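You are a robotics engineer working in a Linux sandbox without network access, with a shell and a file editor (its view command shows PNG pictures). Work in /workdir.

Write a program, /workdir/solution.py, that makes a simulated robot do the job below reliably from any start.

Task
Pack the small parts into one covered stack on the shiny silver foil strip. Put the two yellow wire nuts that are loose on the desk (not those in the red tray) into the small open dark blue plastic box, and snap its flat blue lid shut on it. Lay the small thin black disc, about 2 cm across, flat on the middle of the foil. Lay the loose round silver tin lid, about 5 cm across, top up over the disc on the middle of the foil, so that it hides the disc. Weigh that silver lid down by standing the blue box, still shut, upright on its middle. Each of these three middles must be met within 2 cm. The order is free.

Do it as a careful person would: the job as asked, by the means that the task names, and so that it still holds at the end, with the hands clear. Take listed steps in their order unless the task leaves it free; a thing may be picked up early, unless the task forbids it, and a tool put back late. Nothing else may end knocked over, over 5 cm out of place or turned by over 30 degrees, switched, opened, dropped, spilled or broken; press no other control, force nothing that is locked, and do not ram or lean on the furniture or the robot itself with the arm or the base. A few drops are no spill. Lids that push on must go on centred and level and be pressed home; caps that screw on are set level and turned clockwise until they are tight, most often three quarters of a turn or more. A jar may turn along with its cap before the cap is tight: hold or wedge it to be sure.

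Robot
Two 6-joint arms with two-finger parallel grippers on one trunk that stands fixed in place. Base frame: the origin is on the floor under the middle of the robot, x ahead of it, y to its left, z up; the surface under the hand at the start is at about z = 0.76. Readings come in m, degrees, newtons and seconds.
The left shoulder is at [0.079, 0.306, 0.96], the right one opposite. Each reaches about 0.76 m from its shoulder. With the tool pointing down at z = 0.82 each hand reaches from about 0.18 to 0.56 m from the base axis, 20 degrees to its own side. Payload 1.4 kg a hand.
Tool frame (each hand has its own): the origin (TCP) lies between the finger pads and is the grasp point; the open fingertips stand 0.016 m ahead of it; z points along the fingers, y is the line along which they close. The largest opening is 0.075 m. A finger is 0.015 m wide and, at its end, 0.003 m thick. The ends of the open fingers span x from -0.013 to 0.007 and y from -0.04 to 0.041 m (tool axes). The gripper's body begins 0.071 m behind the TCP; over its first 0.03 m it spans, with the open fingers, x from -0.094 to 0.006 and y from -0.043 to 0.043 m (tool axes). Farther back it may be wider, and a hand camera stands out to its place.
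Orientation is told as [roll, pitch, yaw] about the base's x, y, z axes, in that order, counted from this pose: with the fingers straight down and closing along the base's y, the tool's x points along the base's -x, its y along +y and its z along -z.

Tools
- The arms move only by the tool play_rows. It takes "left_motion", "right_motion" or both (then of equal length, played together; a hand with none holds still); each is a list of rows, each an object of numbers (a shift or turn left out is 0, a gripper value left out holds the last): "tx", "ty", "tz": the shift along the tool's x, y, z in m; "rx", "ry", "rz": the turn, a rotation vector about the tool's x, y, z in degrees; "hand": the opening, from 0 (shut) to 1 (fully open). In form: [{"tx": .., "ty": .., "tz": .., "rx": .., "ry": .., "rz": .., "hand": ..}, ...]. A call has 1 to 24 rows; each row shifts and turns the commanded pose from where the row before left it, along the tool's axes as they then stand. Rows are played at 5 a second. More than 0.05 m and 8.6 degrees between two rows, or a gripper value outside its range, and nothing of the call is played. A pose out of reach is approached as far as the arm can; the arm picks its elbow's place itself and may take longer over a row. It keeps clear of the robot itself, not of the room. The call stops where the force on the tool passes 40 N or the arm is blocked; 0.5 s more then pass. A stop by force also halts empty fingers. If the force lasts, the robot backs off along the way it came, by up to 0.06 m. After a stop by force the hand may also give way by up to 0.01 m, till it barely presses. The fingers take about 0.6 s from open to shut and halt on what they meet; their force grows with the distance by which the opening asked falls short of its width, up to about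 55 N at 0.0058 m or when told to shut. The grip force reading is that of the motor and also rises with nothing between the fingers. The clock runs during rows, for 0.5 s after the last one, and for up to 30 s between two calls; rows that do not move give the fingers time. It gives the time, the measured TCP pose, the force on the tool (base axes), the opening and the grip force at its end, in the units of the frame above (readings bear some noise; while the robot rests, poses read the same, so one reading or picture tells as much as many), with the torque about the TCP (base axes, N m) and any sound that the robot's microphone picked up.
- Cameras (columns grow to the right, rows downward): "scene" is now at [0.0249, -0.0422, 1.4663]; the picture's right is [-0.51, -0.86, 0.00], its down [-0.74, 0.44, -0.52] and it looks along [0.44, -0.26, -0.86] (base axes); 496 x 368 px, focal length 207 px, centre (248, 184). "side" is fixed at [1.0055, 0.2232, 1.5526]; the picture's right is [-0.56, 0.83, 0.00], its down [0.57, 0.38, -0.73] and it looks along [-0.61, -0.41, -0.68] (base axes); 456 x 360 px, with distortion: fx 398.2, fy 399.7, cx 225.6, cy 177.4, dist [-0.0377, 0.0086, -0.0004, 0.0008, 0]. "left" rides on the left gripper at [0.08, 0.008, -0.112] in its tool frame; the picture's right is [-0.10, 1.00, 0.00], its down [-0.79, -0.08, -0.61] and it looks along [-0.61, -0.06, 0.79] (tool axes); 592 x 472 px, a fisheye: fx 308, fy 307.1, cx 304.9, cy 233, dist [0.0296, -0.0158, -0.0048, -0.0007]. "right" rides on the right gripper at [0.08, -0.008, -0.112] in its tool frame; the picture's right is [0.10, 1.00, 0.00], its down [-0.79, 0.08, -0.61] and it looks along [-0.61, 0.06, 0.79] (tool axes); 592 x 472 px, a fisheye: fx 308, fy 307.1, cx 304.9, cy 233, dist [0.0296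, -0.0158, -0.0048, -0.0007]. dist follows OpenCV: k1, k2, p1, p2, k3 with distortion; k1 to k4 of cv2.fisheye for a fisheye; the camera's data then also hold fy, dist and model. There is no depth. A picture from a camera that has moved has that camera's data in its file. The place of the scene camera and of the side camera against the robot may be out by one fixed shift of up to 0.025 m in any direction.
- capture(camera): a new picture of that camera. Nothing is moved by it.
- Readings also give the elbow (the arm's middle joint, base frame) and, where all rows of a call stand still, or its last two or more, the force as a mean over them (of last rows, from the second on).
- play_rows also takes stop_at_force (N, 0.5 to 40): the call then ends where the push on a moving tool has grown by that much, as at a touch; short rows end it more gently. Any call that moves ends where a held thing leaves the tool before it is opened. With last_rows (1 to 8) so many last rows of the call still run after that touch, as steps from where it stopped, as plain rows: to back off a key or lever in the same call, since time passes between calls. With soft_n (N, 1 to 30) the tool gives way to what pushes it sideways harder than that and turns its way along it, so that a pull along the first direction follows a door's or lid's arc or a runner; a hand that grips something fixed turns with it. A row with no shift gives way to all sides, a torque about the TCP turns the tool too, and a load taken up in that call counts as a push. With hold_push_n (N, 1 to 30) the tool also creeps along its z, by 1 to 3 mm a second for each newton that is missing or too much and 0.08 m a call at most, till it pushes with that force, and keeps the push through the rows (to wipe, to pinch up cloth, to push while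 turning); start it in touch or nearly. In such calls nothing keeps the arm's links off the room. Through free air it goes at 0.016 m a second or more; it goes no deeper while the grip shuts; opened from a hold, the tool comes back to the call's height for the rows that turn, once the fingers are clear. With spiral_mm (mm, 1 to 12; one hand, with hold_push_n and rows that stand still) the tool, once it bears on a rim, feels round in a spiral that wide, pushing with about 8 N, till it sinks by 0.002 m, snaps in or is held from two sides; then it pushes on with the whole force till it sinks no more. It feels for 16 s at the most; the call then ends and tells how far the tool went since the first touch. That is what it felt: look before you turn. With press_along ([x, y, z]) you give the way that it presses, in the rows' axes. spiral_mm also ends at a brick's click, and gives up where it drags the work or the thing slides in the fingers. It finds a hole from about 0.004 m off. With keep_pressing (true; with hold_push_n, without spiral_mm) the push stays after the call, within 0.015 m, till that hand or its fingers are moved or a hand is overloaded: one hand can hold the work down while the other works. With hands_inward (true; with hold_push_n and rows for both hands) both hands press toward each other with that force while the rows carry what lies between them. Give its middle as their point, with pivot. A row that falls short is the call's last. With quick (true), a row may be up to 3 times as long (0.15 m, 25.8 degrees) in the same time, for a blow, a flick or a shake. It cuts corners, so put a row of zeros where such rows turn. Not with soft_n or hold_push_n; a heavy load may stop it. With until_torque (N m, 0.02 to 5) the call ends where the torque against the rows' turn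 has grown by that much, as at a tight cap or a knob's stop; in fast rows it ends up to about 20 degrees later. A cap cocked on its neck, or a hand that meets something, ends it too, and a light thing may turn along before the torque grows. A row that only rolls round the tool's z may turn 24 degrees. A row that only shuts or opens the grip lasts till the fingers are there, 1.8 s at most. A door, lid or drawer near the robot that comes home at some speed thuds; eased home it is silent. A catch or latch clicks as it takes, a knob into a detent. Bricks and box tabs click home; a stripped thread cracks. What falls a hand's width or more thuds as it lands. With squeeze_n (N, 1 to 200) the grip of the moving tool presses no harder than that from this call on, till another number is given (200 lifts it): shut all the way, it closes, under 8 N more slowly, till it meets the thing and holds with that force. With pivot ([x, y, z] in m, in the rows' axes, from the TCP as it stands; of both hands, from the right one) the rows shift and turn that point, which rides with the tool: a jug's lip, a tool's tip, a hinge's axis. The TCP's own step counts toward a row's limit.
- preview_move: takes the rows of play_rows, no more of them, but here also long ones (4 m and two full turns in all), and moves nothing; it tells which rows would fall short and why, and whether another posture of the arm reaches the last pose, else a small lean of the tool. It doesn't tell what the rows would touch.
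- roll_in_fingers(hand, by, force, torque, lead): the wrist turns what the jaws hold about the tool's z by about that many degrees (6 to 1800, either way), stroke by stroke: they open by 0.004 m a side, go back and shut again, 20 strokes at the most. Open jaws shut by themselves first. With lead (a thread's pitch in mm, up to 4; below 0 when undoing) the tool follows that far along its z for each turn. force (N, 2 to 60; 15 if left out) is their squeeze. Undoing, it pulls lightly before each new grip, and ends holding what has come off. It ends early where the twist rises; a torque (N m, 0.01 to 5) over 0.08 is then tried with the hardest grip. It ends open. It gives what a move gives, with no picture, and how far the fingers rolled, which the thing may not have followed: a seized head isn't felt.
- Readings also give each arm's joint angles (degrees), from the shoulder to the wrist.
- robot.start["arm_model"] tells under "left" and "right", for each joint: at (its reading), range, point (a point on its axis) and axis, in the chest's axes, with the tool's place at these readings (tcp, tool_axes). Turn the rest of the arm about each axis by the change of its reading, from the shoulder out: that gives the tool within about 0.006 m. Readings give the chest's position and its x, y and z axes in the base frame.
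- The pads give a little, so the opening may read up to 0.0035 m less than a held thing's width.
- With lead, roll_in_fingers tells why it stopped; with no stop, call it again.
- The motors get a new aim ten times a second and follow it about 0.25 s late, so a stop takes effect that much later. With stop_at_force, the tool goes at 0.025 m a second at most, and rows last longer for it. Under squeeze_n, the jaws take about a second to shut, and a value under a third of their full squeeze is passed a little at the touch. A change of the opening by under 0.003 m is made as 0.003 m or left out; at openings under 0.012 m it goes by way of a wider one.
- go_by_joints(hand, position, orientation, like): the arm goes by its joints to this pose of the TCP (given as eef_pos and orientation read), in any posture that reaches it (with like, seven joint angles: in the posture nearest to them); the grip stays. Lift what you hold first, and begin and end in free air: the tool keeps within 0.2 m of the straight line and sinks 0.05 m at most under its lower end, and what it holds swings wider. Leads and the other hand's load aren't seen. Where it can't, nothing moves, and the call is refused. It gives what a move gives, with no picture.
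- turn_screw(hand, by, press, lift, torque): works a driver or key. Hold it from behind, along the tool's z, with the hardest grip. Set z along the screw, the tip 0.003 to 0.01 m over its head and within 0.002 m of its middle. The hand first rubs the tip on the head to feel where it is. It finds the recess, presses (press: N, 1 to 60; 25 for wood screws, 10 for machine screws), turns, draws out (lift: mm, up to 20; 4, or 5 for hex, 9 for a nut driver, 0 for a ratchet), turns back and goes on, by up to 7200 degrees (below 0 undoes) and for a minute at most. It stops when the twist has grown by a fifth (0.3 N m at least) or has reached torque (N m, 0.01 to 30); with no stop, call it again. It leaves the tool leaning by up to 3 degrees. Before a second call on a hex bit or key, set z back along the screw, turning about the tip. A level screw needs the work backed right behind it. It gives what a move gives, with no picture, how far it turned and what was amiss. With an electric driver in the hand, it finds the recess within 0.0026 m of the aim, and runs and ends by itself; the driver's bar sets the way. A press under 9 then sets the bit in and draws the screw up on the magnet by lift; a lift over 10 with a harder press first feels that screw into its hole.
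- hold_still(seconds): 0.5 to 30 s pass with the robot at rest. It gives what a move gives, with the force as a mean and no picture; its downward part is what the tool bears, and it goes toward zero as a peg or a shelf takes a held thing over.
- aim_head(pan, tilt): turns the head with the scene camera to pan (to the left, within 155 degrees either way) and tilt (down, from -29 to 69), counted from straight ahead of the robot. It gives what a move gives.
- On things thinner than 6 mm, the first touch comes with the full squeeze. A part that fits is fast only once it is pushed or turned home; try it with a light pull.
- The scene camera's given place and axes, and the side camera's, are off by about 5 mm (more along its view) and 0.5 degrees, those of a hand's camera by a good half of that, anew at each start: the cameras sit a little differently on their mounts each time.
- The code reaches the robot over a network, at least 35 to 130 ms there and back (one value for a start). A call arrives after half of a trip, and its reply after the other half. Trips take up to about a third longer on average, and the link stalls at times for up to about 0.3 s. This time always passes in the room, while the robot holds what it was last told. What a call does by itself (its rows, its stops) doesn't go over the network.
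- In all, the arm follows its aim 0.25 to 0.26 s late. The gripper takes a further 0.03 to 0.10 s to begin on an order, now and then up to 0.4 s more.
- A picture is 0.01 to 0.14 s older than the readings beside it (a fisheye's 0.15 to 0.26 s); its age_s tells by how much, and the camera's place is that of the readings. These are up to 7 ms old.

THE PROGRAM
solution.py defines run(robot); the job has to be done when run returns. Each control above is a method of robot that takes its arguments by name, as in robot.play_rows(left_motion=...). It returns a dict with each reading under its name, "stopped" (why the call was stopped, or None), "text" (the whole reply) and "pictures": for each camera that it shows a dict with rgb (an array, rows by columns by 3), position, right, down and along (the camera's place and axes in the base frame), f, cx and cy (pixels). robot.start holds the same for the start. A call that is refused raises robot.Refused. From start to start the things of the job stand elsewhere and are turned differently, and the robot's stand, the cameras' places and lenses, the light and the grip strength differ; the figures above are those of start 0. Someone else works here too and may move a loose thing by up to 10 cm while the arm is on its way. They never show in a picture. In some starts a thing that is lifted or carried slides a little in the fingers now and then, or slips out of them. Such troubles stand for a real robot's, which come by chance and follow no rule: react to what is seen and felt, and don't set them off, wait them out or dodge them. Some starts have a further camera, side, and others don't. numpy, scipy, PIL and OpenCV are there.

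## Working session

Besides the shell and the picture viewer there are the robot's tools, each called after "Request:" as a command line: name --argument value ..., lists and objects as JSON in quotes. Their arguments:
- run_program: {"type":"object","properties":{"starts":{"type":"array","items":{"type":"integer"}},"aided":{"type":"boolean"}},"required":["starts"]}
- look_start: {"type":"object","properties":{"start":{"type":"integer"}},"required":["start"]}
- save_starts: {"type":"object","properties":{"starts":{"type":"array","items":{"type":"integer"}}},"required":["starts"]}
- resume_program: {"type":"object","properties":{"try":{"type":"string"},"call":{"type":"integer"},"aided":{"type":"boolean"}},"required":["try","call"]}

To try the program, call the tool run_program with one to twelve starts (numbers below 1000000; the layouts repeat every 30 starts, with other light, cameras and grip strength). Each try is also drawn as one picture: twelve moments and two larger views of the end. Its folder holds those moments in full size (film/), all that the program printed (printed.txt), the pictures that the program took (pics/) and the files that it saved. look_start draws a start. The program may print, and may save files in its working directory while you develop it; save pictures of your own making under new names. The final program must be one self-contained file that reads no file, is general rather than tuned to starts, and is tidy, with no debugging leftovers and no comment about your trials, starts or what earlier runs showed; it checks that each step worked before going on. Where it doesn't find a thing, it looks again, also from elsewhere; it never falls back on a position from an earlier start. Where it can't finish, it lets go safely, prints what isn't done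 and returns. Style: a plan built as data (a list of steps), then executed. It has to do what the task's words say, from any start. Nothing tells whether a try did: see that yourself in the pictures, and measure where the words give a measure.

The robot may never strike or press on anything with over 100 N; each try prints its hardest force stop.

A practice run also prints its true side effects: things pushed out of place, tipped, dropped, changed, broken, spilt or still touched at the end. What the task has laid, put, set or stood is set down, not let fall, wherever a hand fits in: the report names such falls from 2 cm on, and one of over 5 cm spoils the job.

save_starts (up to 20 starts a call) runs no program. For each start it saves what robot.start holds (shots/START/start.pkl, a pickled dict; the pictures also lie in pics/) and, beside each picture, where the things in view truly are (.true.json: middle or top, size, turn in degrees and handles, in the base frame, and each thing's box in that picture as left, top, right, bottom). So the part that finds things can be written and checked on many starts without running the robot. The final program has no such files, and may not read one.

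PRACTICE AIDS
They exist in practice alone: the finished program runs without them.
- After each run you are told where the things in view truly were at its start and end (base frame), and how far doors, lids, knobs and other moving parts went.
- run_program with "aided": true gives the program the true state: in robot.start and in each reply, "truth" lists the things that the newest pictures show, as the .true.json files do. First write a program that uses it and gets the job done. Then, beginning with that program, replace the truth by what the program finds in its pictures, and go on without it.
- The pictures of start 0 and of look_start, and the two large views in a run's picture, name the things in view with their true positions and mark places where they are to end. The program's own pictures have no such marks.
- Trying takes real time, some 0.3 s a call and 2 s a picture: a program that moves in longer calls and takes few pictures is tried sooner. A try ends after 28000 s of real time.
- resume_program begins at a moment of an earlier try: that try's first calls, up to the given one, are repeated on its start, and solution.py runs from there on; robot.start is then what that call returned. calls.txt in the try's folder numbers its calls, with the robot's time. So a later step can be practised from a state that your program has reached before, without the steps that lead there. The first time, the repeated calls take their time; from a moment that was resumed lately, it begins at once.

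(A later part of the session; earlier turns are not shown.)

View /workdir/view/a.png

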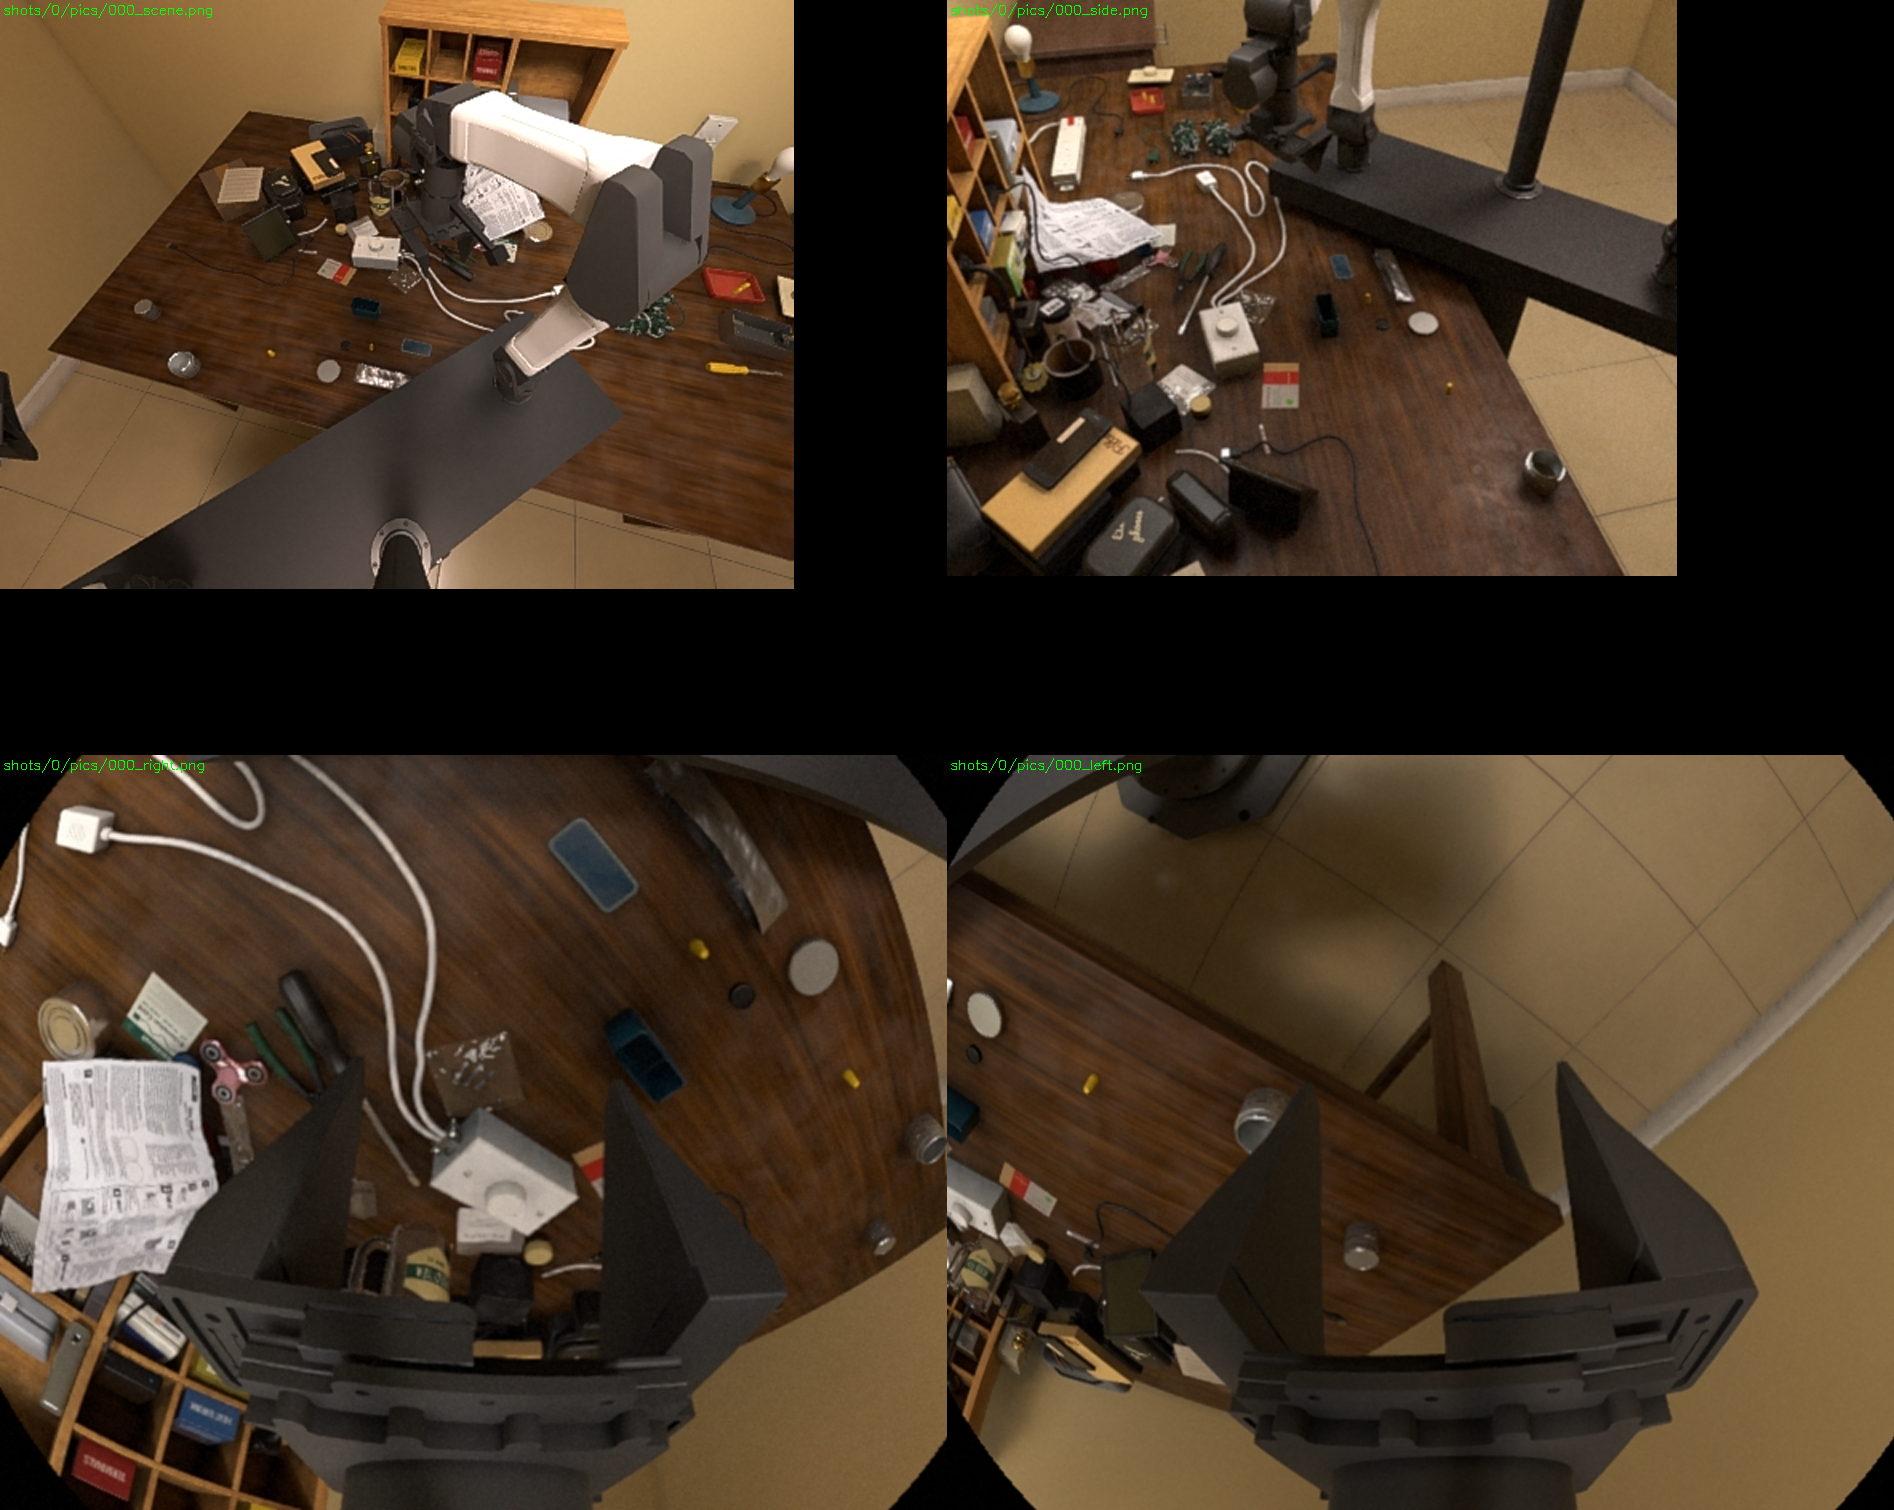

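View /workdir/view/b.png

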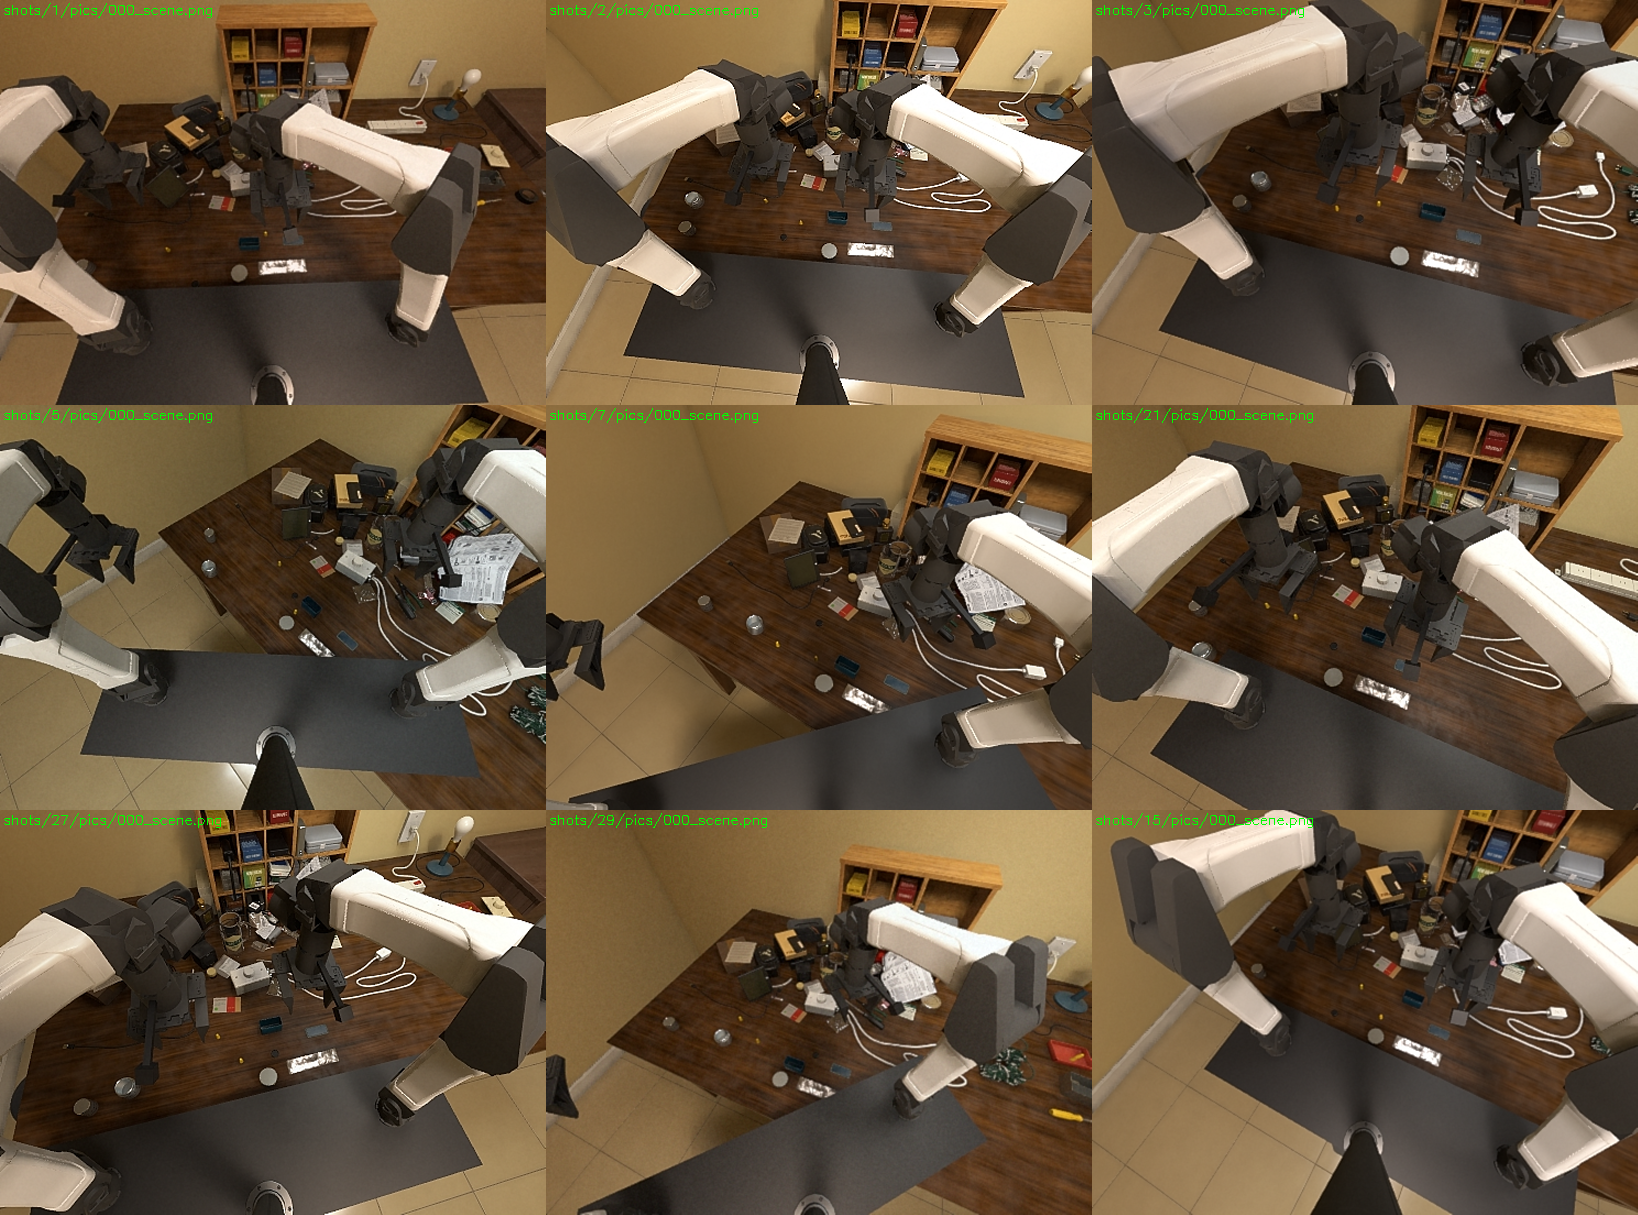

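```bash
cd /workdir; cat > dev/camerr.py <<'E'
import json,pickle,numpy as np,cv2,itertools
from scipy.optimize import least_squares
from scipy.spatial.transform import Rotation as Ro
def proj(p,R,c,P):
    X=(P-c)@R
    if p.get('model')=='fisheye':
        r=np.hypot(X[:,0],X[:,1]);th=np.arctan2(r,X[:,2]);k=p['dist']
        td=th*(1+k[0]*th**2+k[1]*th**4+k[2]*th**6+k[3]*th**8)
        return np.c_[p['cx']+p['f']*td*X[:,0]/r,p['cy']+p['fy']*td*X[:,1]/r]
    x=X[:,:2]/X[:,2:]
    if 'dist' in p:
        r2=(x**2).sum(1)[:,None];x=x*(1+p['dist'][0]*r2+p['dist'][1]*r2**2)
    return np.c_[p['cx']+p['f']*x[:,0],p['cy']+p.get('fy',p['f'])*x[:,1]]
for s in range(0,40):
    d=pickle.load(open(f'shots/{s}/start.pkl','rb'))
    for cam in ['right','left']:
        p=d['pictures'][cam];R0=np.c_[p['right'],p['down'],p['along']];c0=p['position']
        T=json.load(open(f'shots/{s}/pics/000_{cam}.true.json'))['things']
        T=[t for t in T if 'box' in t and 'size' in t and max(t['size'])<0.07 and min(t['box'])>2 and t['box'][2]<588 and t['box'][3]<468]
        if len(T)<4: continue
        def res(v):
            R=Ro.from_rotvec(v[:3]).as_matrix()@R0;c=c0+v[3:]
            out=[]
            for t in T:
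                C=np.array(list(itertools.product([-.5,.5],repeat=3)))*t['size']
                C=C@Ro.from_euler('z',t['yaw'],degrees=True).as_matrix().T+t['centre']
                u=proj(p,R,c,C);b=np.r_[u.min(0),u.max(0)]-t['box']
                out+=[(b[0]+b[2])/2,(b[1]+b[3])/2]
            return np.r_[out,v[3:]/0.01]
        r=least_squares(res,np.zeros(6))
        print(s,cam,len(T),'rot',np.degrees(r.x[:3]).round(1),'pos',(r.x[3:]*1e3).round(1),'rms',r.fun[:-3].std().round(2),'pre',res(np.zeros(6))[:-3].std().round(1),p['rgb'].shape,p['f'],p['cx'],p['cy'],p['dist'], d[cam+'_eef_pos'])
E
python3 dev/camerr.py; python3 - <<'E'
import pickle
for s in range(40):
    d=pickle.load(open(f'/workdir/shots/{s}/start.pkl','rb'))
    p=d['pictures']['scene'];q=d['pictures']['side']
    print(s,p['rgb'].shape,p['f'],p['position'],q['rgb'].shape,q['position'],d['left_eef_pos'],d['right_eef_pos'],d['left_orientation'],d['right_orientation'],d['chest position'])
E
```

```text
0 right 6 rot [-0.5 -1.  -3.8] pos [-1.1  5.5 -0.7] rms 0.45 pre 10.0 (472, 592, 3) 308.0 304.9 233.0 [ 0.0296 -0.0158 -0.0048 -0.0007] [0.2751, -0.282, 0.9928]
1 right 7 rot [-3.4 -1.   2.2] pos [-2.1 -3.8  0.7] rms 0.41 pre 7.0 (472, 592, 3) 308.0 304.9 233.0 [ 0.0296 -0.0158 -0.0048 -0.0007] [0.2706, -0.0271, 0.994]
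1 left 9 rot [-0.5  6.4  3.9] pos [11.4 -7.7 14.2] rms 1.66 pre 12.0 (472, 592, 3) 308.0 304.9 233.0 [ 0.0296 -0.0158 -0.0048 -0.0007] [0.3348, 0.3493, 0.9937]
2 right 7 rot [-2.2  3.1 -6.4] pos [9.5 2.7 3.7] rms 1.41 pre 11.9 (472, 592, 3) 308.0 304.9 233.0 [ 0.0296 -0.0158 -0.0048 -0.0007] [0.2669, -0.0585, 0.994]
2 left 8 rot [ 1.3 -1.3 -1.4] pos [-1.4 -0.7 -6.7] rms 0.59 pre 4.2 (472, 592, 3) 308.0 304.9 233.0 [ 0.0296 -0.0158 -0.0048 -0.0007] [0.2914, 0.1636, 0.9929]
3 right 6 rot [ 0.2 -1.   1.1] pos [-7.6 -2.  -1.6] rms 0.46 pre 2.7 (472, 592, 3) 308.0 304.9 233.0 [ 0.0296 -0.0158 -0.0048 -0.0007] [0.304, -0.1362, 0.9932]
3 left 6 rot [ 1.1 -0.1  1.8] pos [-3.  -5.4  1.6] rms 0.48 pre 2.9 (472, 592, 3) 308.0 304.9 233.0 [ 0.0296 -0.0158 -0.0048 -0.0007] [0.25, 0.1071, 1.0309]
4 right 7 rot [0.7 1.3 1. ] pos [ 3.8 -6.5  2.3] rms 0.27 pre 3.1 (472, 592, 3) 308.0 304.9 233.0 [ 0.0296 -0.0158 -0.0048 -0.0007] [0.3117, -0.1215, 0.9934]
4 left 8 rot [ 0.9 -0.9 -1.2] pos [ 1.9 -0.7 -0.7] rms 0.28 pre 3.0 (472, 592, 3) 308.0 304.9 233.0 [ 0.0296 -0.0158 -0.0048 -0.0007] [0.2886, 0.1696, 0.9934]
5 right 6 rot [ 0.5 -3.4 -0.9] pos [-7.3 -4.5 -7.2] rms 0.67 pre 8.2 (472, 592, 3) 308.0 304.9 233.0 [ 0.0296 -0.0158 -0.0048 -0.0007] [0.3356, -0.2845, 0.9932]
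5 left 5 rot [-1.8 -0.  -1.3] pos [ 0.6 -0.8  0. ] rms 0.28 pre 6.4 (472, 592, 3) 308.0 304.9 233.0 [ 0.0296 -0.0158 -0.0048 -0.0007] [0.2969, 0.4047, 0.9916]
6 right 6 rot [-2.   0.7  0.9] pos [ 6.  -0.9  1.2] rms 0.57 pre 4.2 (472, 592, 3) 308.0 304.9 233.0 [ 0.0296 -0.0158 -0.0048 -0.0007] [0.2719, -0.0252, 0.9933]
6 left 8 rot [ 2.1  0.8 -3.1] pos [2.9 3.7 1. ] rms 0.51 pre 9.8 (472, 592, 3) 308.0 304.9 233.0 [ 0.0296 -0.0158 -0.0048 -0.0007] [0.2878, 0.1701, 0.9934]
7 right 6 rot [ 2.2 -4.1  5.4] pos [ -8.1 -11.5  -6.3] rms 1.0 pre 6.3 (472, 592, 3) 308.0 304.9 233.0 [ 0.0296 -0.0158 -0.0048 -0.0007] [0.2662, -0.2897, 0.9925]
7 left 4 rot [-0.9  0.5 -0.5] pos [ 2.5 -4.   1.7] rms 0.22 pre 4.3 (472, 592, 3) 308.0 304.9 233.0 [ 0.0296 -0.0158 -0.0048 -0.0007] [0.3081, 0.3731, 0.9928]
8 right 6 rot [-4.3 -1.1  0.7] pos [-3.   4.8 -3.5] rms 0.52 pre 6.4 (472, 592, 3) 308.0 304.9 233.0 [ 0.0296 -0.0158 -0.0048 -0.0007] [0.2998, -0.2562, 0.9934]
8 left 4 rot [-1.6 -2.4 -2.8] pos [-0.7  6.7 -2.6] rms 0.28 pre 6.2 (472, 592, 3) 308.0 304.9 233.0 [ 0.0296 -0.0158 -0.0048 -0.0007] [0.3019, 0.3944, 0.9914]
9 right 6 rot [ 0.1 -0.6 -1.8] pos [-1.   2.7 -0.2] rms 0.45 pre 3.1 (472, 592, 3) 308.0 304.9 233.0 [ 0.0296 -0.0158 -0.0048 -0.0007] [0.2691, -0.0402, 0.9938]
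9 left 7 rot [ 1.6 -1.9  0.4] pos [ 1.  -5.5 -3. ] rms 0.46 pre 1.8 (472, 592, 3) 308.0 304.9 233.0 [ 0.0296 -0.0158 -0.0048 -0.0007] [0.2887, 0.1657, 0.9932]
10 right 6 rot [-1.1 -1.6  1. ] pos [-3.  -1.  -2.2] rms 0.55 pre 4.4 (472, 592, 3) 308.0 304.9 233.0 [ 0.0296 -0.0158 -0.0048 -0.0007] [0.2646, -0.0687, 0.9935]
10 left 9 rot [0.9 2.1 1.8] pos [ 7.4 -1.4  2.8] rms 0.52 pre 5.9 (472, 592, 3) 308.0 304.9 233.0 [ 0.0296 -0.0158 -0.0048 -0.0007] [0.2932, 0.1564, 0.9937]
11 right 5 rot [-0.7  1.3 -1. ] pos [ 0.1 -1.2  0.9] rms 0.23 pre 0.7 (472, 592, 3) 308.0 304.9 233.0 [ 0.0296 -0.0158 -0.0048 -0.0007] [0.34, -0.249, 1.0185]
11 left 4 rot [1.5 0.2 1.8] pos [ 1.1 -3.2  1.8] rms 0.41 pre 3.8 (472, 592, 3) 308.0 304.9 233.0 [ 0.0296 -0.0158 -0.0048 -0.0007] [0.301, 0.3984, 0.9917]
12 right 6 rot [ 1.7 -4.2  0.9] pos [ -6.    2.7 -11.4] rms 0.57 pre 4.2 (472, 592, 3) 308.0 304.9 233.0 [ 0.0296 -0.0158 -0.0048 -0.0007] [0.2522, -0.0996, 1.0304]
12 left 9 rot [-1.4 -0.3  2.4] pos [-0.7 -1.7 -4.4] rms 0.46 pre 6.3 (472, 592, 3) 308.0 304.9 233.0 [ 0.0296 -0.0158 -0.0048 -0.0007] [0.2927, 0.1577, 0.9935]
13 right 7 rot [ 2.6 -3.9 -0.4] pos [-5.3 -2.3 -4.5] rms 0.41 pre 5.4 (472, 592, 3) 308.0 304.9 233.0 [ 0.0296 -0.0158 -0.0048 -0.0007] [0.3267, -0.2704, 0.9934]
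13 left 4 rot [ 2.3  1.7 -2.4] pos [ 2.2 -2.1  1.6] rms 0.36 pre 10.5 (472, 592, 3) 308.0 304.9 233.0 [ 0.0296 -0.0158 -0.0048 -0.0007] [0.2922, 0.4181, 0.9903]
14 right 6 rot [ 0.8 -1.4  1.1] pos [-1.2 -2.1 -3.8] rms 0.45 pre 1.3 (472, 592, 3) 308.0 304.9 233.0 [ 0.0296 -0.0158 -0.0048 -0.0007] [0.3149, -0.1113, 0.9928]
14 left 8 rot [-0.5 -1.   1.6] pos [-2.4 -6.3 -3. ] rms 0.39 pre 5.4 (472, 592, 3) 308.0 304.9 233.0 [ 0.0296 -0.0158 -0.0048 -0.0007] [0.3006, 0.142, 0.9935]
15 right 7 rot [-4.1  1.5 -0. ] pos [ 3.3 -1.9  6. ] rms 0.37 pre 5.5 (472, 592, 3) 308.0 304.9 233.0 [ 0.0296 -0.0158 -0.0048 -0.0007] [0.2708, -0.0314, 0.9943]
15 left 8 rot [ 0.7 -1.1  2.5] pos [-3.4 -5.6 -2.1] rms 0.33 pre 3.9 (472, 592, 3) 308.0 304.9 233.0 [ 0.0296 -0.0158 -0.0048 -0.0007] [0.2873, 0.2687, 0.9925]
16 right 7 rot [1.  2.5 3. ] pos [  2.6 -13.7  10.9] rms 0.71 pre 9.9 (472, 592, 3) 308.0 304.9 233.0 [ 0.0296 -0.0158 -0.0048 -0.0007] [0.3095, -0.1275, 0.9935]
16 left 8 rot [ 0.7  0.6 -5. ] pos [ 5.8  9.1 -0.6] rms 0.32 pre 9.8 (472, 592, 3) 308.0 304.9 233.0 [ 0.0296 -0.0158 -0.0048 -0.0007] [0.3113, 0.118, 0.9939]
17 right 6 rot [-2.9 -0.1 -1.7] pos [-1.4  3.9 -3.9] rms 0.44 pre 6.8 (472, 592, 3) 308.0 304.9 233.0 [ 0.0296 -0.0158 -0.0048 -0.0007] [0.2993, -0.2562, 0.9933]
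17 left 6 rot [3.5 0.9 3.9] pos [ 4.7 -2.2  4.9] rms 0.49 pre 11.6 (472, 592, 3) 308.0 304.9 233.0 [ 0.0296 -0.0158 -0.0048 -0.0007] [0.2718, 0.0036, 0.9953]
18 right 7 rot [ 3.8 -1.1  4.7] pos [-4.  -2.8 -0.6] rms 0.52 pre 13.2 (472, 592, 3) 308.0 304.9 233.0 [ 0.0296 -0.0158 -0.0048 -0.0007] [0.2642, -0.0645, 0.9931]
18 left 10 rot [ 0.1 -2.2  1.3] pos [-5.4 -4.4 -0.8] rms 0.53 pre 4.6 (472, 592, 3) 308.0 304.9 233.0 [ 0.0296 -0.0158 -0.0048 -0.0007] [0.3176, 0.2329, 0.9929]
19 right 7 rot [-0.8 -0.5 -0.2] pos [ 1.4  1.9 -5. ] rms 0.74 pre 3.1 (472, 592, 3) 308.0 304.9 233.0 [ 0.0296 -0.0158 -0.0048 -0.0007] [0.2668, -0.0625, 0.9933]
19 left 9 rot [-0.1 -2.7 -1.1] pos [-5.2  3.1 -6.8] rms 0.54 pre 3.9 (472, 592, 3) 308.0 304.9 233.0 [ 0.0296 -0.0158 -0.0048 -0.0007] [0.3141, 0.2379, 1.0184]
20 right 8 rot [-3.4  4.1 -3. ] pos [13.   0.  -0.9] rms 0.46 pre 5.7 (472, 592, 3) 308.0 304.9 233.0 [ 0.0296 -0.0158 -0.0048 -0.0007] [0.2481, -0.1167, 1.0279]
20 left 11 rot [ 4.   0.5 -1.9] pos [-0.7  2.3 12. ] rms 1.04 pre 13.8 (472, 592, 3) 308.0 304.9 233.0 [ 0.0296 -0.0158 -0.0048 -0.0007] [0.29, 0.1681, 0.9933]
21 right 7 rot [-0.  -1.7 -3. ] pos [ 0.   6.9 -7.8] rms 0.47 pre 10.0 (472, 592, 3) 308.0 304.9 233.0 [ 0.0296 -0.0158 -0.0048 -0.0007] [0.2706, 0.0207, 0.9928]
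21 left 7 rot [ 0.7  0.2 -2.3] pos [4.8 0.6 4.7] rms 0.24 pre 3.7 (472, 592, 3) 308.0 304.9 233.0 [ 0.0296 -0.0158 -0.0048 -0.0007] [0.2416, 0.3129, 1.0202]
22 right 6 rot [ 1.4  1.4 -1.4] pos [ 2.  -0.3  2.4] rms 0.43 pre 4.3 (472, 592, 3) 308.0 304.9 233.0 [ 0.0296 -0.0158 -0.0048 -0.0007] [0.2578, -0.0913, 0.9927]
22 left 9 rot [ 2.4 -0.5 -0.8] pos [0.  1.3 2.2] rms 1.03 pre 7.2 (472, 592, 3) 308.0 304.9 233.0 [ 0.0296 -0.0158 -0.0048 -0.0007] [0.2848, 0.1766, 0.9935]
23 right 6 rot [ 0.5 -1.9  1. ] pos [ 1.9 -4.  -2.8] rms 0.61 pre 5.0 (472, 592, 3) 308.0 304.9 233.0 [ 0.0296 -0.0158 -0.0048 -0.0007] [0.3022, -0.1384, 0.9929]
23 left 7 rot [ 1.6  3.7 -0.9] pos [2.1 2.7 9.3] rms 0.47 pre 11.8 (472, 592, 3) 308.0 304.9 233.0 [ 0.0296 -0.0158 -0.0048 -0.0007] [0.2899, 0.164, 0.9939]
24 right 6 rot [-4.8  1.3  1.6] pos [  3.7 -10.7   1.2] rms 0.44 pre 9.5 (472, 592, 3) 308.0 304.9 233.0 [ 0.0296 -0.0158 -0.0048 -0.0007] [0.2633, -0.0748, 0.9943]
24 left 7 rot [-1.5 -3.   1.5] pos [-10.2  -4.    0.1] rms 0.41 pre 10.2 (472, 592, 3) 308.0 304.9 233.0 [ 0.0296 -0.0158 -0.0048 -0.0007] [0.2882, 0.1684, 1.0309]
25 right 7 rot [ 3.9 -3.7 -0.4] pos [ -3.9   1.7 -12.4] rms 0.49 pre 3.9 (472, 592, 3) 308.0 304.9 233.0 [ 0.0296 -0.0158 -0.0048 -0.0007] [0.3072, -0.1243, 0.9941]
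25 left 8 rot [ 0.1 -4.7 -2.6] pos [-6.7 -7.2 -3. ] rms 0.4 pre 12.7 (472, 592, 3) 308.0 304.9 233.0 [ 0.0296 -0.0158 -0.0048 -0.0007] [0.3096, 0.1222, 0.9937]
26 right 7 rot [-0.  -1.4  1.1] pos [-3.2  4.4 -1.9] rms 0.65 pre 1.6 (472, 592, 3) 308.0 304.9 233.0 [ 0.0296 -0.0158 -0.0048 -0.0007] [0.3103, -0.1192, 0.9935]
26 left 7 rot [5.5 0.2 3.4] pos [ 4.1 -4.9 -1. ] rms 0.46 pre 16.1 (472, 592, 3) 308.0 304.9 233.0 [ 0.0296 -0.0158 -0.0048 -0.0007] [0.3125, 0.1221, 0.9939]
27 right 6 rot [ 3.4 -1.2 -1.1] pos [-1.3 -5.4 -4.2] rms 0.45 pre 2.6 (472, 592, 3) 308.0 304.9 233.0 [ 0.0296 -0.0158 -0.0048 -0.0007] [0.2862, -0.1693, 0.993]
27 left 7 rot [ 0.4 -3.  -3.2] pos [-3.6 -5.9 -5.3] rms 0.5 pre 8.3 (472, 592, 3) 308.0 304.9 233.0 [ 0.0296 -0.0158 -0.0048 -0.0007] [0.2559, 0.0989, 1.0237]
28 right 7 rot [-1.4  1.3  3.9] pos [ 2.1 -9.9  3.4] rms 0.38 pre 7.4 (472, 592, 3) 308.0 304.9 233.0 [ 0.0296 -0.0158 -0.0048 -0.0007] [0.3056, -0.1358, 0.9938]
28 left 8 rot [-0.3 -3.1 -1. ] pos [-2.5 -0.  -1.8] rms 0.52 pre 7.2 (472, 592, 3) 308.0 304.9 233.0 [ 0.0296 -0.0158 -0.0048 -0.0007] [0.2936, 0.1599, 0.9928]
29 right 5 rot [ 1.8 -0.4  0.9] pos [-3.1 -6.   0.9] rms 0.25 pre 3.6 (472, 592, 3) 308.0 304.9 233.0 [ 0.0296 -0.0158 -0.0048 -0.0007] [0.2911, -0.2657, 0.9931]
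30 right 7 rot [ 0.  -0.9 -4. ] pos [0.7 6.7 0.7] rms 0.57 pre 10.1 (472, 592, 3) 308.0 304.9 233.0 [ 0.0296 -0.0158 -0.0048 -0.0007] [0.2832, -0.2737, 1.0206]
30 left 4 rot [ 2.2 -2.3 -2.3] pos [-4.5  4.9  7. ] rms 0.61 pre 5.7 (472, 592, 3) 308.0 304.9 233.0 [ 0.0296 -0.0158 -0.0048 -0.0007] [0.3027, 0.3912, 0.992]
31 right 7 rot [-3.6 -1.   1.9] pos [ 3.9 -0.4 -0.2] rms 1.2 pre 9.4 (472, 592, 3) 308.0 304.9 233.0 [ 0.0296 -0.0158 -0.0048 -0.0007] [0.2719, -0.0083, 0.9945]
31 left 9 rot [-0.2  5.3  4.1] pos [11.4 -5.  11.8] rms 1.15 pre 10.8 (472, 592, 3) 308.0 304.9 233.0 [ 0.0296 -0.0158 -0.0048 -0.0007] [0.3038, 0.3174, 0.9919]
32 right 7 rot [-2.1  3.1 -6.7] pos [14.8  3.2  1.1] rms 1.5 pre 14.5 (472, 592, 3) 308.0 304.9 233.0 [ 0.0296 -0.0158 -0.0048 -0.0007] [0.2642, -0.0717, 0.9939]
32 left 9 rot [ 1.4 -0.8 -1.7] pos [ 3.3 -2.5 -1.9] rms 0.94 pre 4.7 (472, 592, 3) 308.0 304.9 233.0 [ 0.0296 -0.0158 -0.0048 -0.0007] [0.2843, 0.176, 0.993]
33 right 6 rot [-0.2 -1.4  1.5] pos [-3.7 -0.7 -7.1] rms 0.37 pre 2.3 (472, 592, 3) 308.0 304.9 233.0 [ 0.0296 -0.0158 -0.0048 -0.0007] [0.2656, -0.0677, 0.9932]
33 left 10 rot [0.2 0.2 1.9] pos [-1.3 -1.3  1. ] rms 0.46 pre 3.8 (472, 592, 3) 308.0 304.9 233.0 [ 0.0296 -0.0158 -0.0048 -0.0007] [0.3336, 0.2092, 0.9938]
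34 right 6 rot [0.3 0.  0.9] pos [-3.9 -7.2 -1.4] rms 0.32 pre 2.5 (472, 592, 3) 308.0 304.9 233.0 [ 0.0296 -0.0158 -0.0048 -0.0007] [0.3021, -0.1389, 0.9934]
34 left 7 rot [ 0.8 -1.3 -1.3] pos [-4.3 -1.7 -0.5] rms 0.21 pre 2.8 (472, 592, 3) 308.0 304.9 233.0 [ 0.0296 -0.0158 -0.0048 -0.0007] [0.29, 0.1628, 1.0314]
35 right 7 rot [ 0.2 -3.5 -1.5] pos [-8.7 -2.5 -1.1] rms 0.59 pre 9.2 (472, 592, 3) 308.0 304.9 233.0 [ 0.0296 -0.0158 -0.0048 -0.0007] [0.3069, -0.2457, 0.9928]
35 left 5 rot [-0.2 -0.9 -0.2] pos [ -6.1 -25.8  -5.5] rms 1.15 pre 6.8 (472, 592, 3) 308.0 304.9 233.0 [ 0.0296 -0.0158 -0.0048 -0.0007] [0.2981, 0.4057, 0.9915]
36 right 7 rot [-1.9  2.1  0.8] pos [ 5.7 -2.4  4.8] rms 0.66 pre 2.2 (472, 592, 3) 308.0 304.9 233.0 [ 0.0296 -0.0158 -0.0048 -0.0007] [0.2661, -0.0648, 1.0227]
36 left 9 rot [ 2.2  1.5 -3.1] pos [5.4 3.8 4.1] rms 0.57 pre 9.6 (472, 592, 3) 308.0 304.9 233.0 [ 0.0296 -0.0158 -0.0048 -0.0007] [0.2835, 0.1764, 0.9931]
37 right 6 rot [ 2.1 -3.3  4.3] pos [-7.6 -9.2 -6.5] rms 0.64 pre 5.2 (472, 592, 3) 308.0 304.9 233.0 [ 0.0296 -0.0158 -0.0048 -0.0007] [0.2919, -0.264, 0.9929]
37 left 4 rot [-0.7  0.6 -0.2] pos [ 2.  -2.   2.6] rms 0.16 pre 3.1 (472, 592, 3) 308.0 304.9 233.0 [ 0.0296 -0.0158 -0.0048 -0.0007] [0.3077, 0.3742, 0.9914]
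38 right 6 rot [-4.8 -0.3  1. ] pos [-2.2  2.9  2. ] rms 0.36 pre 5.4 (472, 592, 3) 308.0 304.9 233.0 [ 0.0296 -0.0158 -0.0048 -0.0007] [0.3254, -0.2725, 0.9935]
38 left 4 rot [-1.3 -2.4 -2.9] pos [ 1.   8.9 -3.4] rms 0.48 pre 4.4 (472, 592, 3) 308.0 304.9 233.0 [ 0.0296 -0.0158 -0.0048 -0.0007] [0.3023, 0.3949, 0.9917]
39 right 8 rot [-0.2 -0.5 -2.4] pos [-2.6  4.6 -1.4] rms 0.58 pre 4.7 (472, 592, 3) 308.0 304.9 233.0 [ 0.0296 -0.0158 -0.0048 -0.0007] [0.2604, -0.0828, 0.9935]
39 left 8 rot [ 1.8 -1.5  0.6] pos [-3.3 -6.4 -1. ] rms 0.53 pre 1.4 (472, 592, 3) 308.0 304.9 233.0 [ 0.0296 -0.0158 -0.0048 -0.0007] [0.2973, 0.1534, 0.9934]
0 (368, 496, 3) 206.6 [ 0.0249 -0.0422  1.4663] (360, 456, 3) [1.0055 0.2232 1.5526] [0.3047, 0.3925, 0.9913] [0.2751, -0.282, 0.9928] [0.7, 0.0, 0.3] [0.5, -0.1, 0.0] [-0.0002, 0.0001, 0.96]
1 (368, 496, 3) 206.3 [ 0.0375 -0.0024  1.4673] (360, 456, 3) [ 0.9181 -0.1911  1.5014] [0.3348, 0.3493, 0.9937] [0.2706, -0.0271, 0.994] [-0.4, -0.6, -0.7] [0.6, 0.1, 0.2] [0.0, -0.0001, 0.9599]
2 (368, 496, 3) 200.5 [0.0316 0.0066 1.4622] (360, 456, 3) [0.7021 0.595  1.4643] [0.2914, 0.1636, 0.9929] [0.2669, -0.0585, 0.994] [0.1, -0.2, -0.2] [0.2, -0.4, 0.2] [-0.0001, -0.0002, 0.9601]
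3 (368, 496, 3) 237.8 [0.0275 0.0195 1.4607] (360, 456, 3) [0.7466 0.4672 1.5323] [0.25, 0.1071, 1.0309] [0.304, -0.1362, 0.9932] [-0.5, 0.1, -0.2] [0.4, 0.0, 0.0] [0.0, 0.0, 0.9602]
4 (368, 496, 3) 204.9 [ 0.0393 -0.0084  1.4694] (360, 456, 3) [0.607  0.6824 1.4199] [0.2886, 0.1696, 0.9934] [0.3117, -0.1215, 0.9934] [0.2, -0.4, -0.2] [-0.2, -0.5, 0.3] [-0.0, 0.0, 0.9602]
5 (368, 496, 3) 204.5 [0.0279 0.0036 1.459 ] (360, 456, 3) [1.0343 0.1054 1.5746] [0.2969, 0.4047, 0.9916] [0.3356, -0.2845, 0.9932] [0.6, 0.5, 0.1] [0.4, 0.3, 0.0] [0.0, 0.0002, 0.9599]
6 (368, 496, 3) 214.8 [ 0.0314 -0.0015  1.4618] (360, 456, 3) [ 0.7938 -0.5913  1.3387] [0.2878, 0.1701, 0.9934] [0.2719, -0.0252, 0.9933] [-0.1, -0.2, 0.0] [0.2, -0.1, 0.1] [0.0001, -0.0, 0.9599]
7 (368, 496, 3) 241.5 [ 0.0415 -0.0224  1.4742] (360, 456, 3) [1.0368 0.5539 1.8277] [0.3081, 0.3731, 0.9928] [0.2662, -0.2897, 0.9925] [0.1, 0.6, 0.1] [0.4, 0.2, 0.0] [-0.0002, -0.0, 0.9599]
8 (368, 496, 3) 239.3 [ 0.0321 -0.0353  1.4694] (360, 456, 3) [ 0.0816 -0.8599  1.2246] [0.3019, 0.3944, 0.9914] [0.2998, -0.2562, 0.9934] [0.6, 0.1, 0.2] [0.4, -0.2, 0.0] [-0.0001, -0.0001, 0.96]
9 (368, 496, 3) 243.5 [ 0.0347 -0.014   1.4657] (360, 456, 3) [ 0.9291 -0.1519  1.5619] [0.2887, 0.1657, 0.9932] [0.2691, -0.0402, 0.9938] [-0.4, 0.0, -0.1] [0.4, 0.1, 0.1] [0.0002, 0.0, 0.96]
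10 (368, 496, 3) 201.1 [ 0.0284 -0.0173  1.461 ] (360, 456, 3) [0.7501 0.5236 1.4674] [0.2932, 0.1564, 0.9937] [0.2646, -0.0687, 0.9935] [-0.6, 0.1, -0.3] [0.0, -0.3, 0.1] [-0.0001, -0.0001, 0.96]
11 (368, 496, 3) 247.6 [ 0.0225 -0.0409  1.4638] (360, 456, 3) [ 1.1492 -0.1027  1.4637] [0.301, 0.3984, 0.9917] [0.34, -0.249, 1.0185] [0.6, 0.2, 0.2] [0.5, -0.2, 0.0] [-0.0002, 0.0, 0.9601]
12 (368, 496, 3) 246.2 [ 0.036  -0.0194  1.4679] (360, 456, 3) [ 0.8912 -0.3267  1.5166] [0.2927, 0.1577, 0.9935] [0.2522, -0.0996, 1.0304] [-0.4, 0.2, -0.2] [-0.1, 0.5, 0.2] [0.0001, 0.0, 0.9601]
13 (368, 496, 3) 252.3 [ 0.0353 -0.0358  1.4727] (360, 456, 3) [0.9686 0.1236 1.6366] [0.2922, 0.4181, 0.9903] [0.3267, -0.2704, 0.9934] [0.6, 0.0, 0.2] [-0.4, 0.5, 0.0] [-0.0002, -0.0001, 0.9602]
14 (368, 496, 3) 195.0 [ 0.0187 -0.0192  1.4544] (360, 456, 3) [0.7242 0.5458 1.4706] [0.3006, 0.142, 0.9935] [0.3149, -0.1113, 0.9928] [-0.3, 0.0, -0.2] [-0.2, -0.2, 0.1] [0.0, 0.0001, 0.9599]
15 (368, 496, 3) 208.1 [0.0183 0.0312 1.4571] (360, 456, 3) [ 0.822  -0.4186  1.4556] [0.2873, 0.2687, 0.9925] [0.2708, -0.0314, 0.9943] [-0.6, 0.1, 0.0] [0.9, -0.1, 0.1] [0.0, 0.0, 0.9599]
16 (368, 496, 3) 255.6 [ 0.037  -0.0039  1.4668] (360, 456, 3) [ 0.9141 -0.2903  1.5068] [0.3113, 0.118, 0.9939] [0.3095, -0.1275, 0.9935] [-0.5, -0.1, -0.2] [-0.1, -0.5, 0.1] [-0.0, -0.0, 0.96]
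17 (368, 496, 3) 228.3 [ 0.0321 -0.0246  1.4656] (360, 456, 3) [ 1.1489 -0.1029  1.3541] [0.2718, 0.0036, 0.9953] [0.2993, -0.2562, 0.9933] [-0.7, 0.1, -0.1] [0.5, -0.2, 0.0] [-0.0001, 0.0003, 0.9598]
18 (368, 496, 3) 186.0 [ 0.0322 -0.0027  1.4625] (360, 456, 3) [ 0.7514 -0.4     1.5381] [0.3176, 0.2329, 0.9929] [0.2642, -0.0645, 0.9931] [-0.2, 0.3, 0.1] [-0.7, 0.2, 0.2] [-0.0001, -0.0, 0.96]
19 (368, 496, 3) 216.3 [ 3.9700e-02 -4.0000e-04  1.4695e+00] (360, 456, 3) [0.8053 0.6543 1.3758] [0.3141, 0.2379, 1.0184] [0.2668, -0.0625, 0.9933] [-0.1, 0.2, 0.0] [-0.1, -0.4, 0.1] [-0.0001, -0.0001, 0.9599]
20 (368, 496, 3) 233.9 [ 0.0299 -0.0242  1.4637] (360, 456, 3) [ 0.8853 -0.2823  1.5547] [0.29, 0.1681, 0.9933] [0.2481, -0.1167, 1.0279] [0.2, -0.4, 0.1] [0.8, -0.8, 0.0] [-0.0, 0.0001, 0.96]
21 (368, 496, 3) 244.6 [0.0326 0.033  1.4689] (360, 456, 3) [0.8926 0.7576 1.3263] [0.2416, 0.3129, 1.0202] [0.2706, 0.0207, 0.9928] [0.5, 0.1, 0.0] [0.4, 0.1, 0.2] [0.0001, -0.0, 0.9601]
22 (368, 496, 3) 188.0 [0.0238 0.018  1.4576] (360, 456, 3) [0.9485 0.5575 1.8388] [0.2848, 0.1766, 0.9935] [0.2578, -0.0913, 0.9927] [0.3, -0.4, -0.1] [-0.2, -0.3, 0.1] [-0.0001, 0.0001, 0.96]
23 (368, 496, 3) 234.6 [ 0.0363 -0.0228  1.4689] (360, 456, 3) [ 0.9241 -0.3935  1.4576] [0.2899, 0.164, 0.9939] [0.3022, -0.1384, 0.9929] [-0.7, 0.0, -0.1] [0.2, 0.2, 0.2] [0.0, -0.0, 0.9599]
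24 (368, 496, 3) 218.9 [ 0.024  -0.0246  1.4593] (360, 456, 3) [ 0.86   -0.2288  1.6018] [0.2882, 0.1684, 1.0309] [0.2633, -0.0748, 0.9943] [0.2, -0.1, -0.2] [0.5, -0.5, 0.2] [0.0001, 0.0002, 0.9601]
25 (368, 496, 3) 190.3 [ 0.0426 -0.015   1.4738] (360, 456, 3) [ 0.8214 -0.4666  1.5103] [0.3096, 0.1222, 0.9937] [0.3072, -0.1243, 0.9941] [0.7, 0.3, -0.2] [-0.1, 0.6, 0.3] [-0.0, 0.0, 0.9602]
26 (368, 496, 3) 196.1 [0.0415 0.0209 1.4738] (360, 456, 3) [ 0.8252 -0.5259  1.4387] [0.3125, 0.1221, 0.9939] [0.3103, -0.1192, 0.9935] [0.0, -0.8, -0.2] [0.4, 0.2, 0.1] [-0.0, 0.0, 0.9599]
27 (368, 496, 3) 235.8 [ 0.0319 -0.0182  1.464 ] (360, 456, 3) [0.8304 0.5454 1.3371] [0.2559, 0.0989, 1.0237] [0.2862, -0.1693, 0.993] [0.3, -0.3, -0.2] [0.3, 0.2, 0.2] [0.0, -0.0, 0.96]
28 (368, 496, 3) 187.9 [ 0.0406 -0.0109  1.4709] (360, 456, 3) [0.7505 0.5924 1.4158] [0.2936, 0.1599, 0.9928] [0.3056, -0.1358, 0.9938] [0.4, -0.1, -0.1] [-0.1, -0.4, 0.1] [0.0001, -0.0, 0.96]
29 (368, 496, 3) 196.7 [ 0.0361 -0.036   1.4735] (360, 456, 3) [ 1.1936 -0.1594  1.3911] [0.2956, 0.407, 0.9917] [0.2911, -0.2657, 0.9931] [0.5, 0.4, 0.2] [0.4, -0.1, -0.1] [-0.0001, 0.0, 0.9601]
30 (368, 496, 3) 219.4 [0.0245 0.0071 1.4567] (360, 456, 3) [0.7099 0.7014 1.875 ] [0.3027, 0.3912, 0.992] [0.2832, -0.2737, 1.0206] [0.6, 0.3, 0.3] [0.5, 0.0, 0.0] [0.0, -0.0, 0.9602]
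31 (368, 496, 3) 197.4 [ 3.5400e-02 -1.0000e-03  1.4652e+00] (360, 456, 3) [0.8453 0.7101 1.3403] [0.3038, 0.3174, 0.9919] [0.2719, -0.0083, 0.9945] [-0.3, -0.3, 0.0] [0.6, 0.1, 0.2] [0.0001, 0.0001, 0.96]
32 (368, 496, 3) 230.6 [ 0.0404 -0.0104  1.4707] (360, 456, 3) [0.8602 0.5954 1.3276] [0.2843, 0.176, 0.993] [0.2642, -0.0717, 0.9939] [0.1, -0.3, -0.2] [0.4, -0.4, 0.2] [-0.0, 0.0, 0.96]
33 (368, 496, 3) 253.5 [0.0337 0.0031 1.4639] (360, 456, 3) [ 0.6674 -0.1109  1.7064] [0.3336, 0.2092, 0.9938] [0.2656, -0.0677, 0.9932] [-0.5, -0.1, -0.1] [-0.1, -0.4, 0.1] [0.0001, -0.0002, 0.96]
34 (368, 496, 3) 205.8 [ 0.0435 -0.0098  1.4739] (360, 456, 3) [0.772  0.5455 1.482 ] [0.29, 0.1628, 1.0314] [0.3021, -0.1389, 0.9934] [-0.4, 0.0, -0.3] [0.5, 0.0, 0.2] [0.0002, -0.0001, 0.96]
35 (368, 496, 3) 241.4 [0.0276 0.0075 1.4591] (360, 456, 3) [ 1.1483 -0.0497  1.4695] [0.2981, 0.4057, 0.9915] [0.3069, -0.2457, 0.9928] [0.7, 0.2, 0.1] [0.4, 0.3, 0.1] [-0.0002, 0.0001, 0.96]
36 (368, 496, 3) 250.5 [ 0.0395 -0.0023  1.4692] (360, 456, 3) [0.8613 0.6006 1.3715] [0.2835, 0.1764, 0.9931] [0.2661, -0.0648, 1.0227] [-0.2, -0.2, 0.0] [0.0, -0.4, 0.1] [-0.0001, -0.0, 0.9599]
37 (368, 496, 3) 227.4 [ 0.0388 -0.0332  1.4751] (360, 456, 3) [1.036  0.294  1.9718] [0.3077, 0.3742, 0.9914] [0.2919, -0.264, 0.9929] [0.5, 0.6, 0.1] [0.3, 0.2, 0.0] [-0.0001, 0.0, 0.96]
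38 (368, 496, 3) 233.8 [ 0.035  -0.0294  1.4699] (360, 456, 3) [ 0.9464 -0.0805  1.6655] [0.3023, 0.3949, 0.9917] [0.3254, -0.2725, 0.9935] [0.6, 0.1, 0.2] [-0.3, -0.3, 0.0] [0.0002, 0.0001, 0.9601]
39 (368, 496, 3) 252.0 [0.0394 0.0113 1.4698] (360, 456, 3) [ 0.4652 -0.7941  1.1204] [0.2973, 0.1534, 0.9934] [0.2604, -0.0828, 0.9935] [0.2, -0.2, 0.0] [-0.1, -0.2, 0.1] [-0.0001, 0.0, 0.9599]
```

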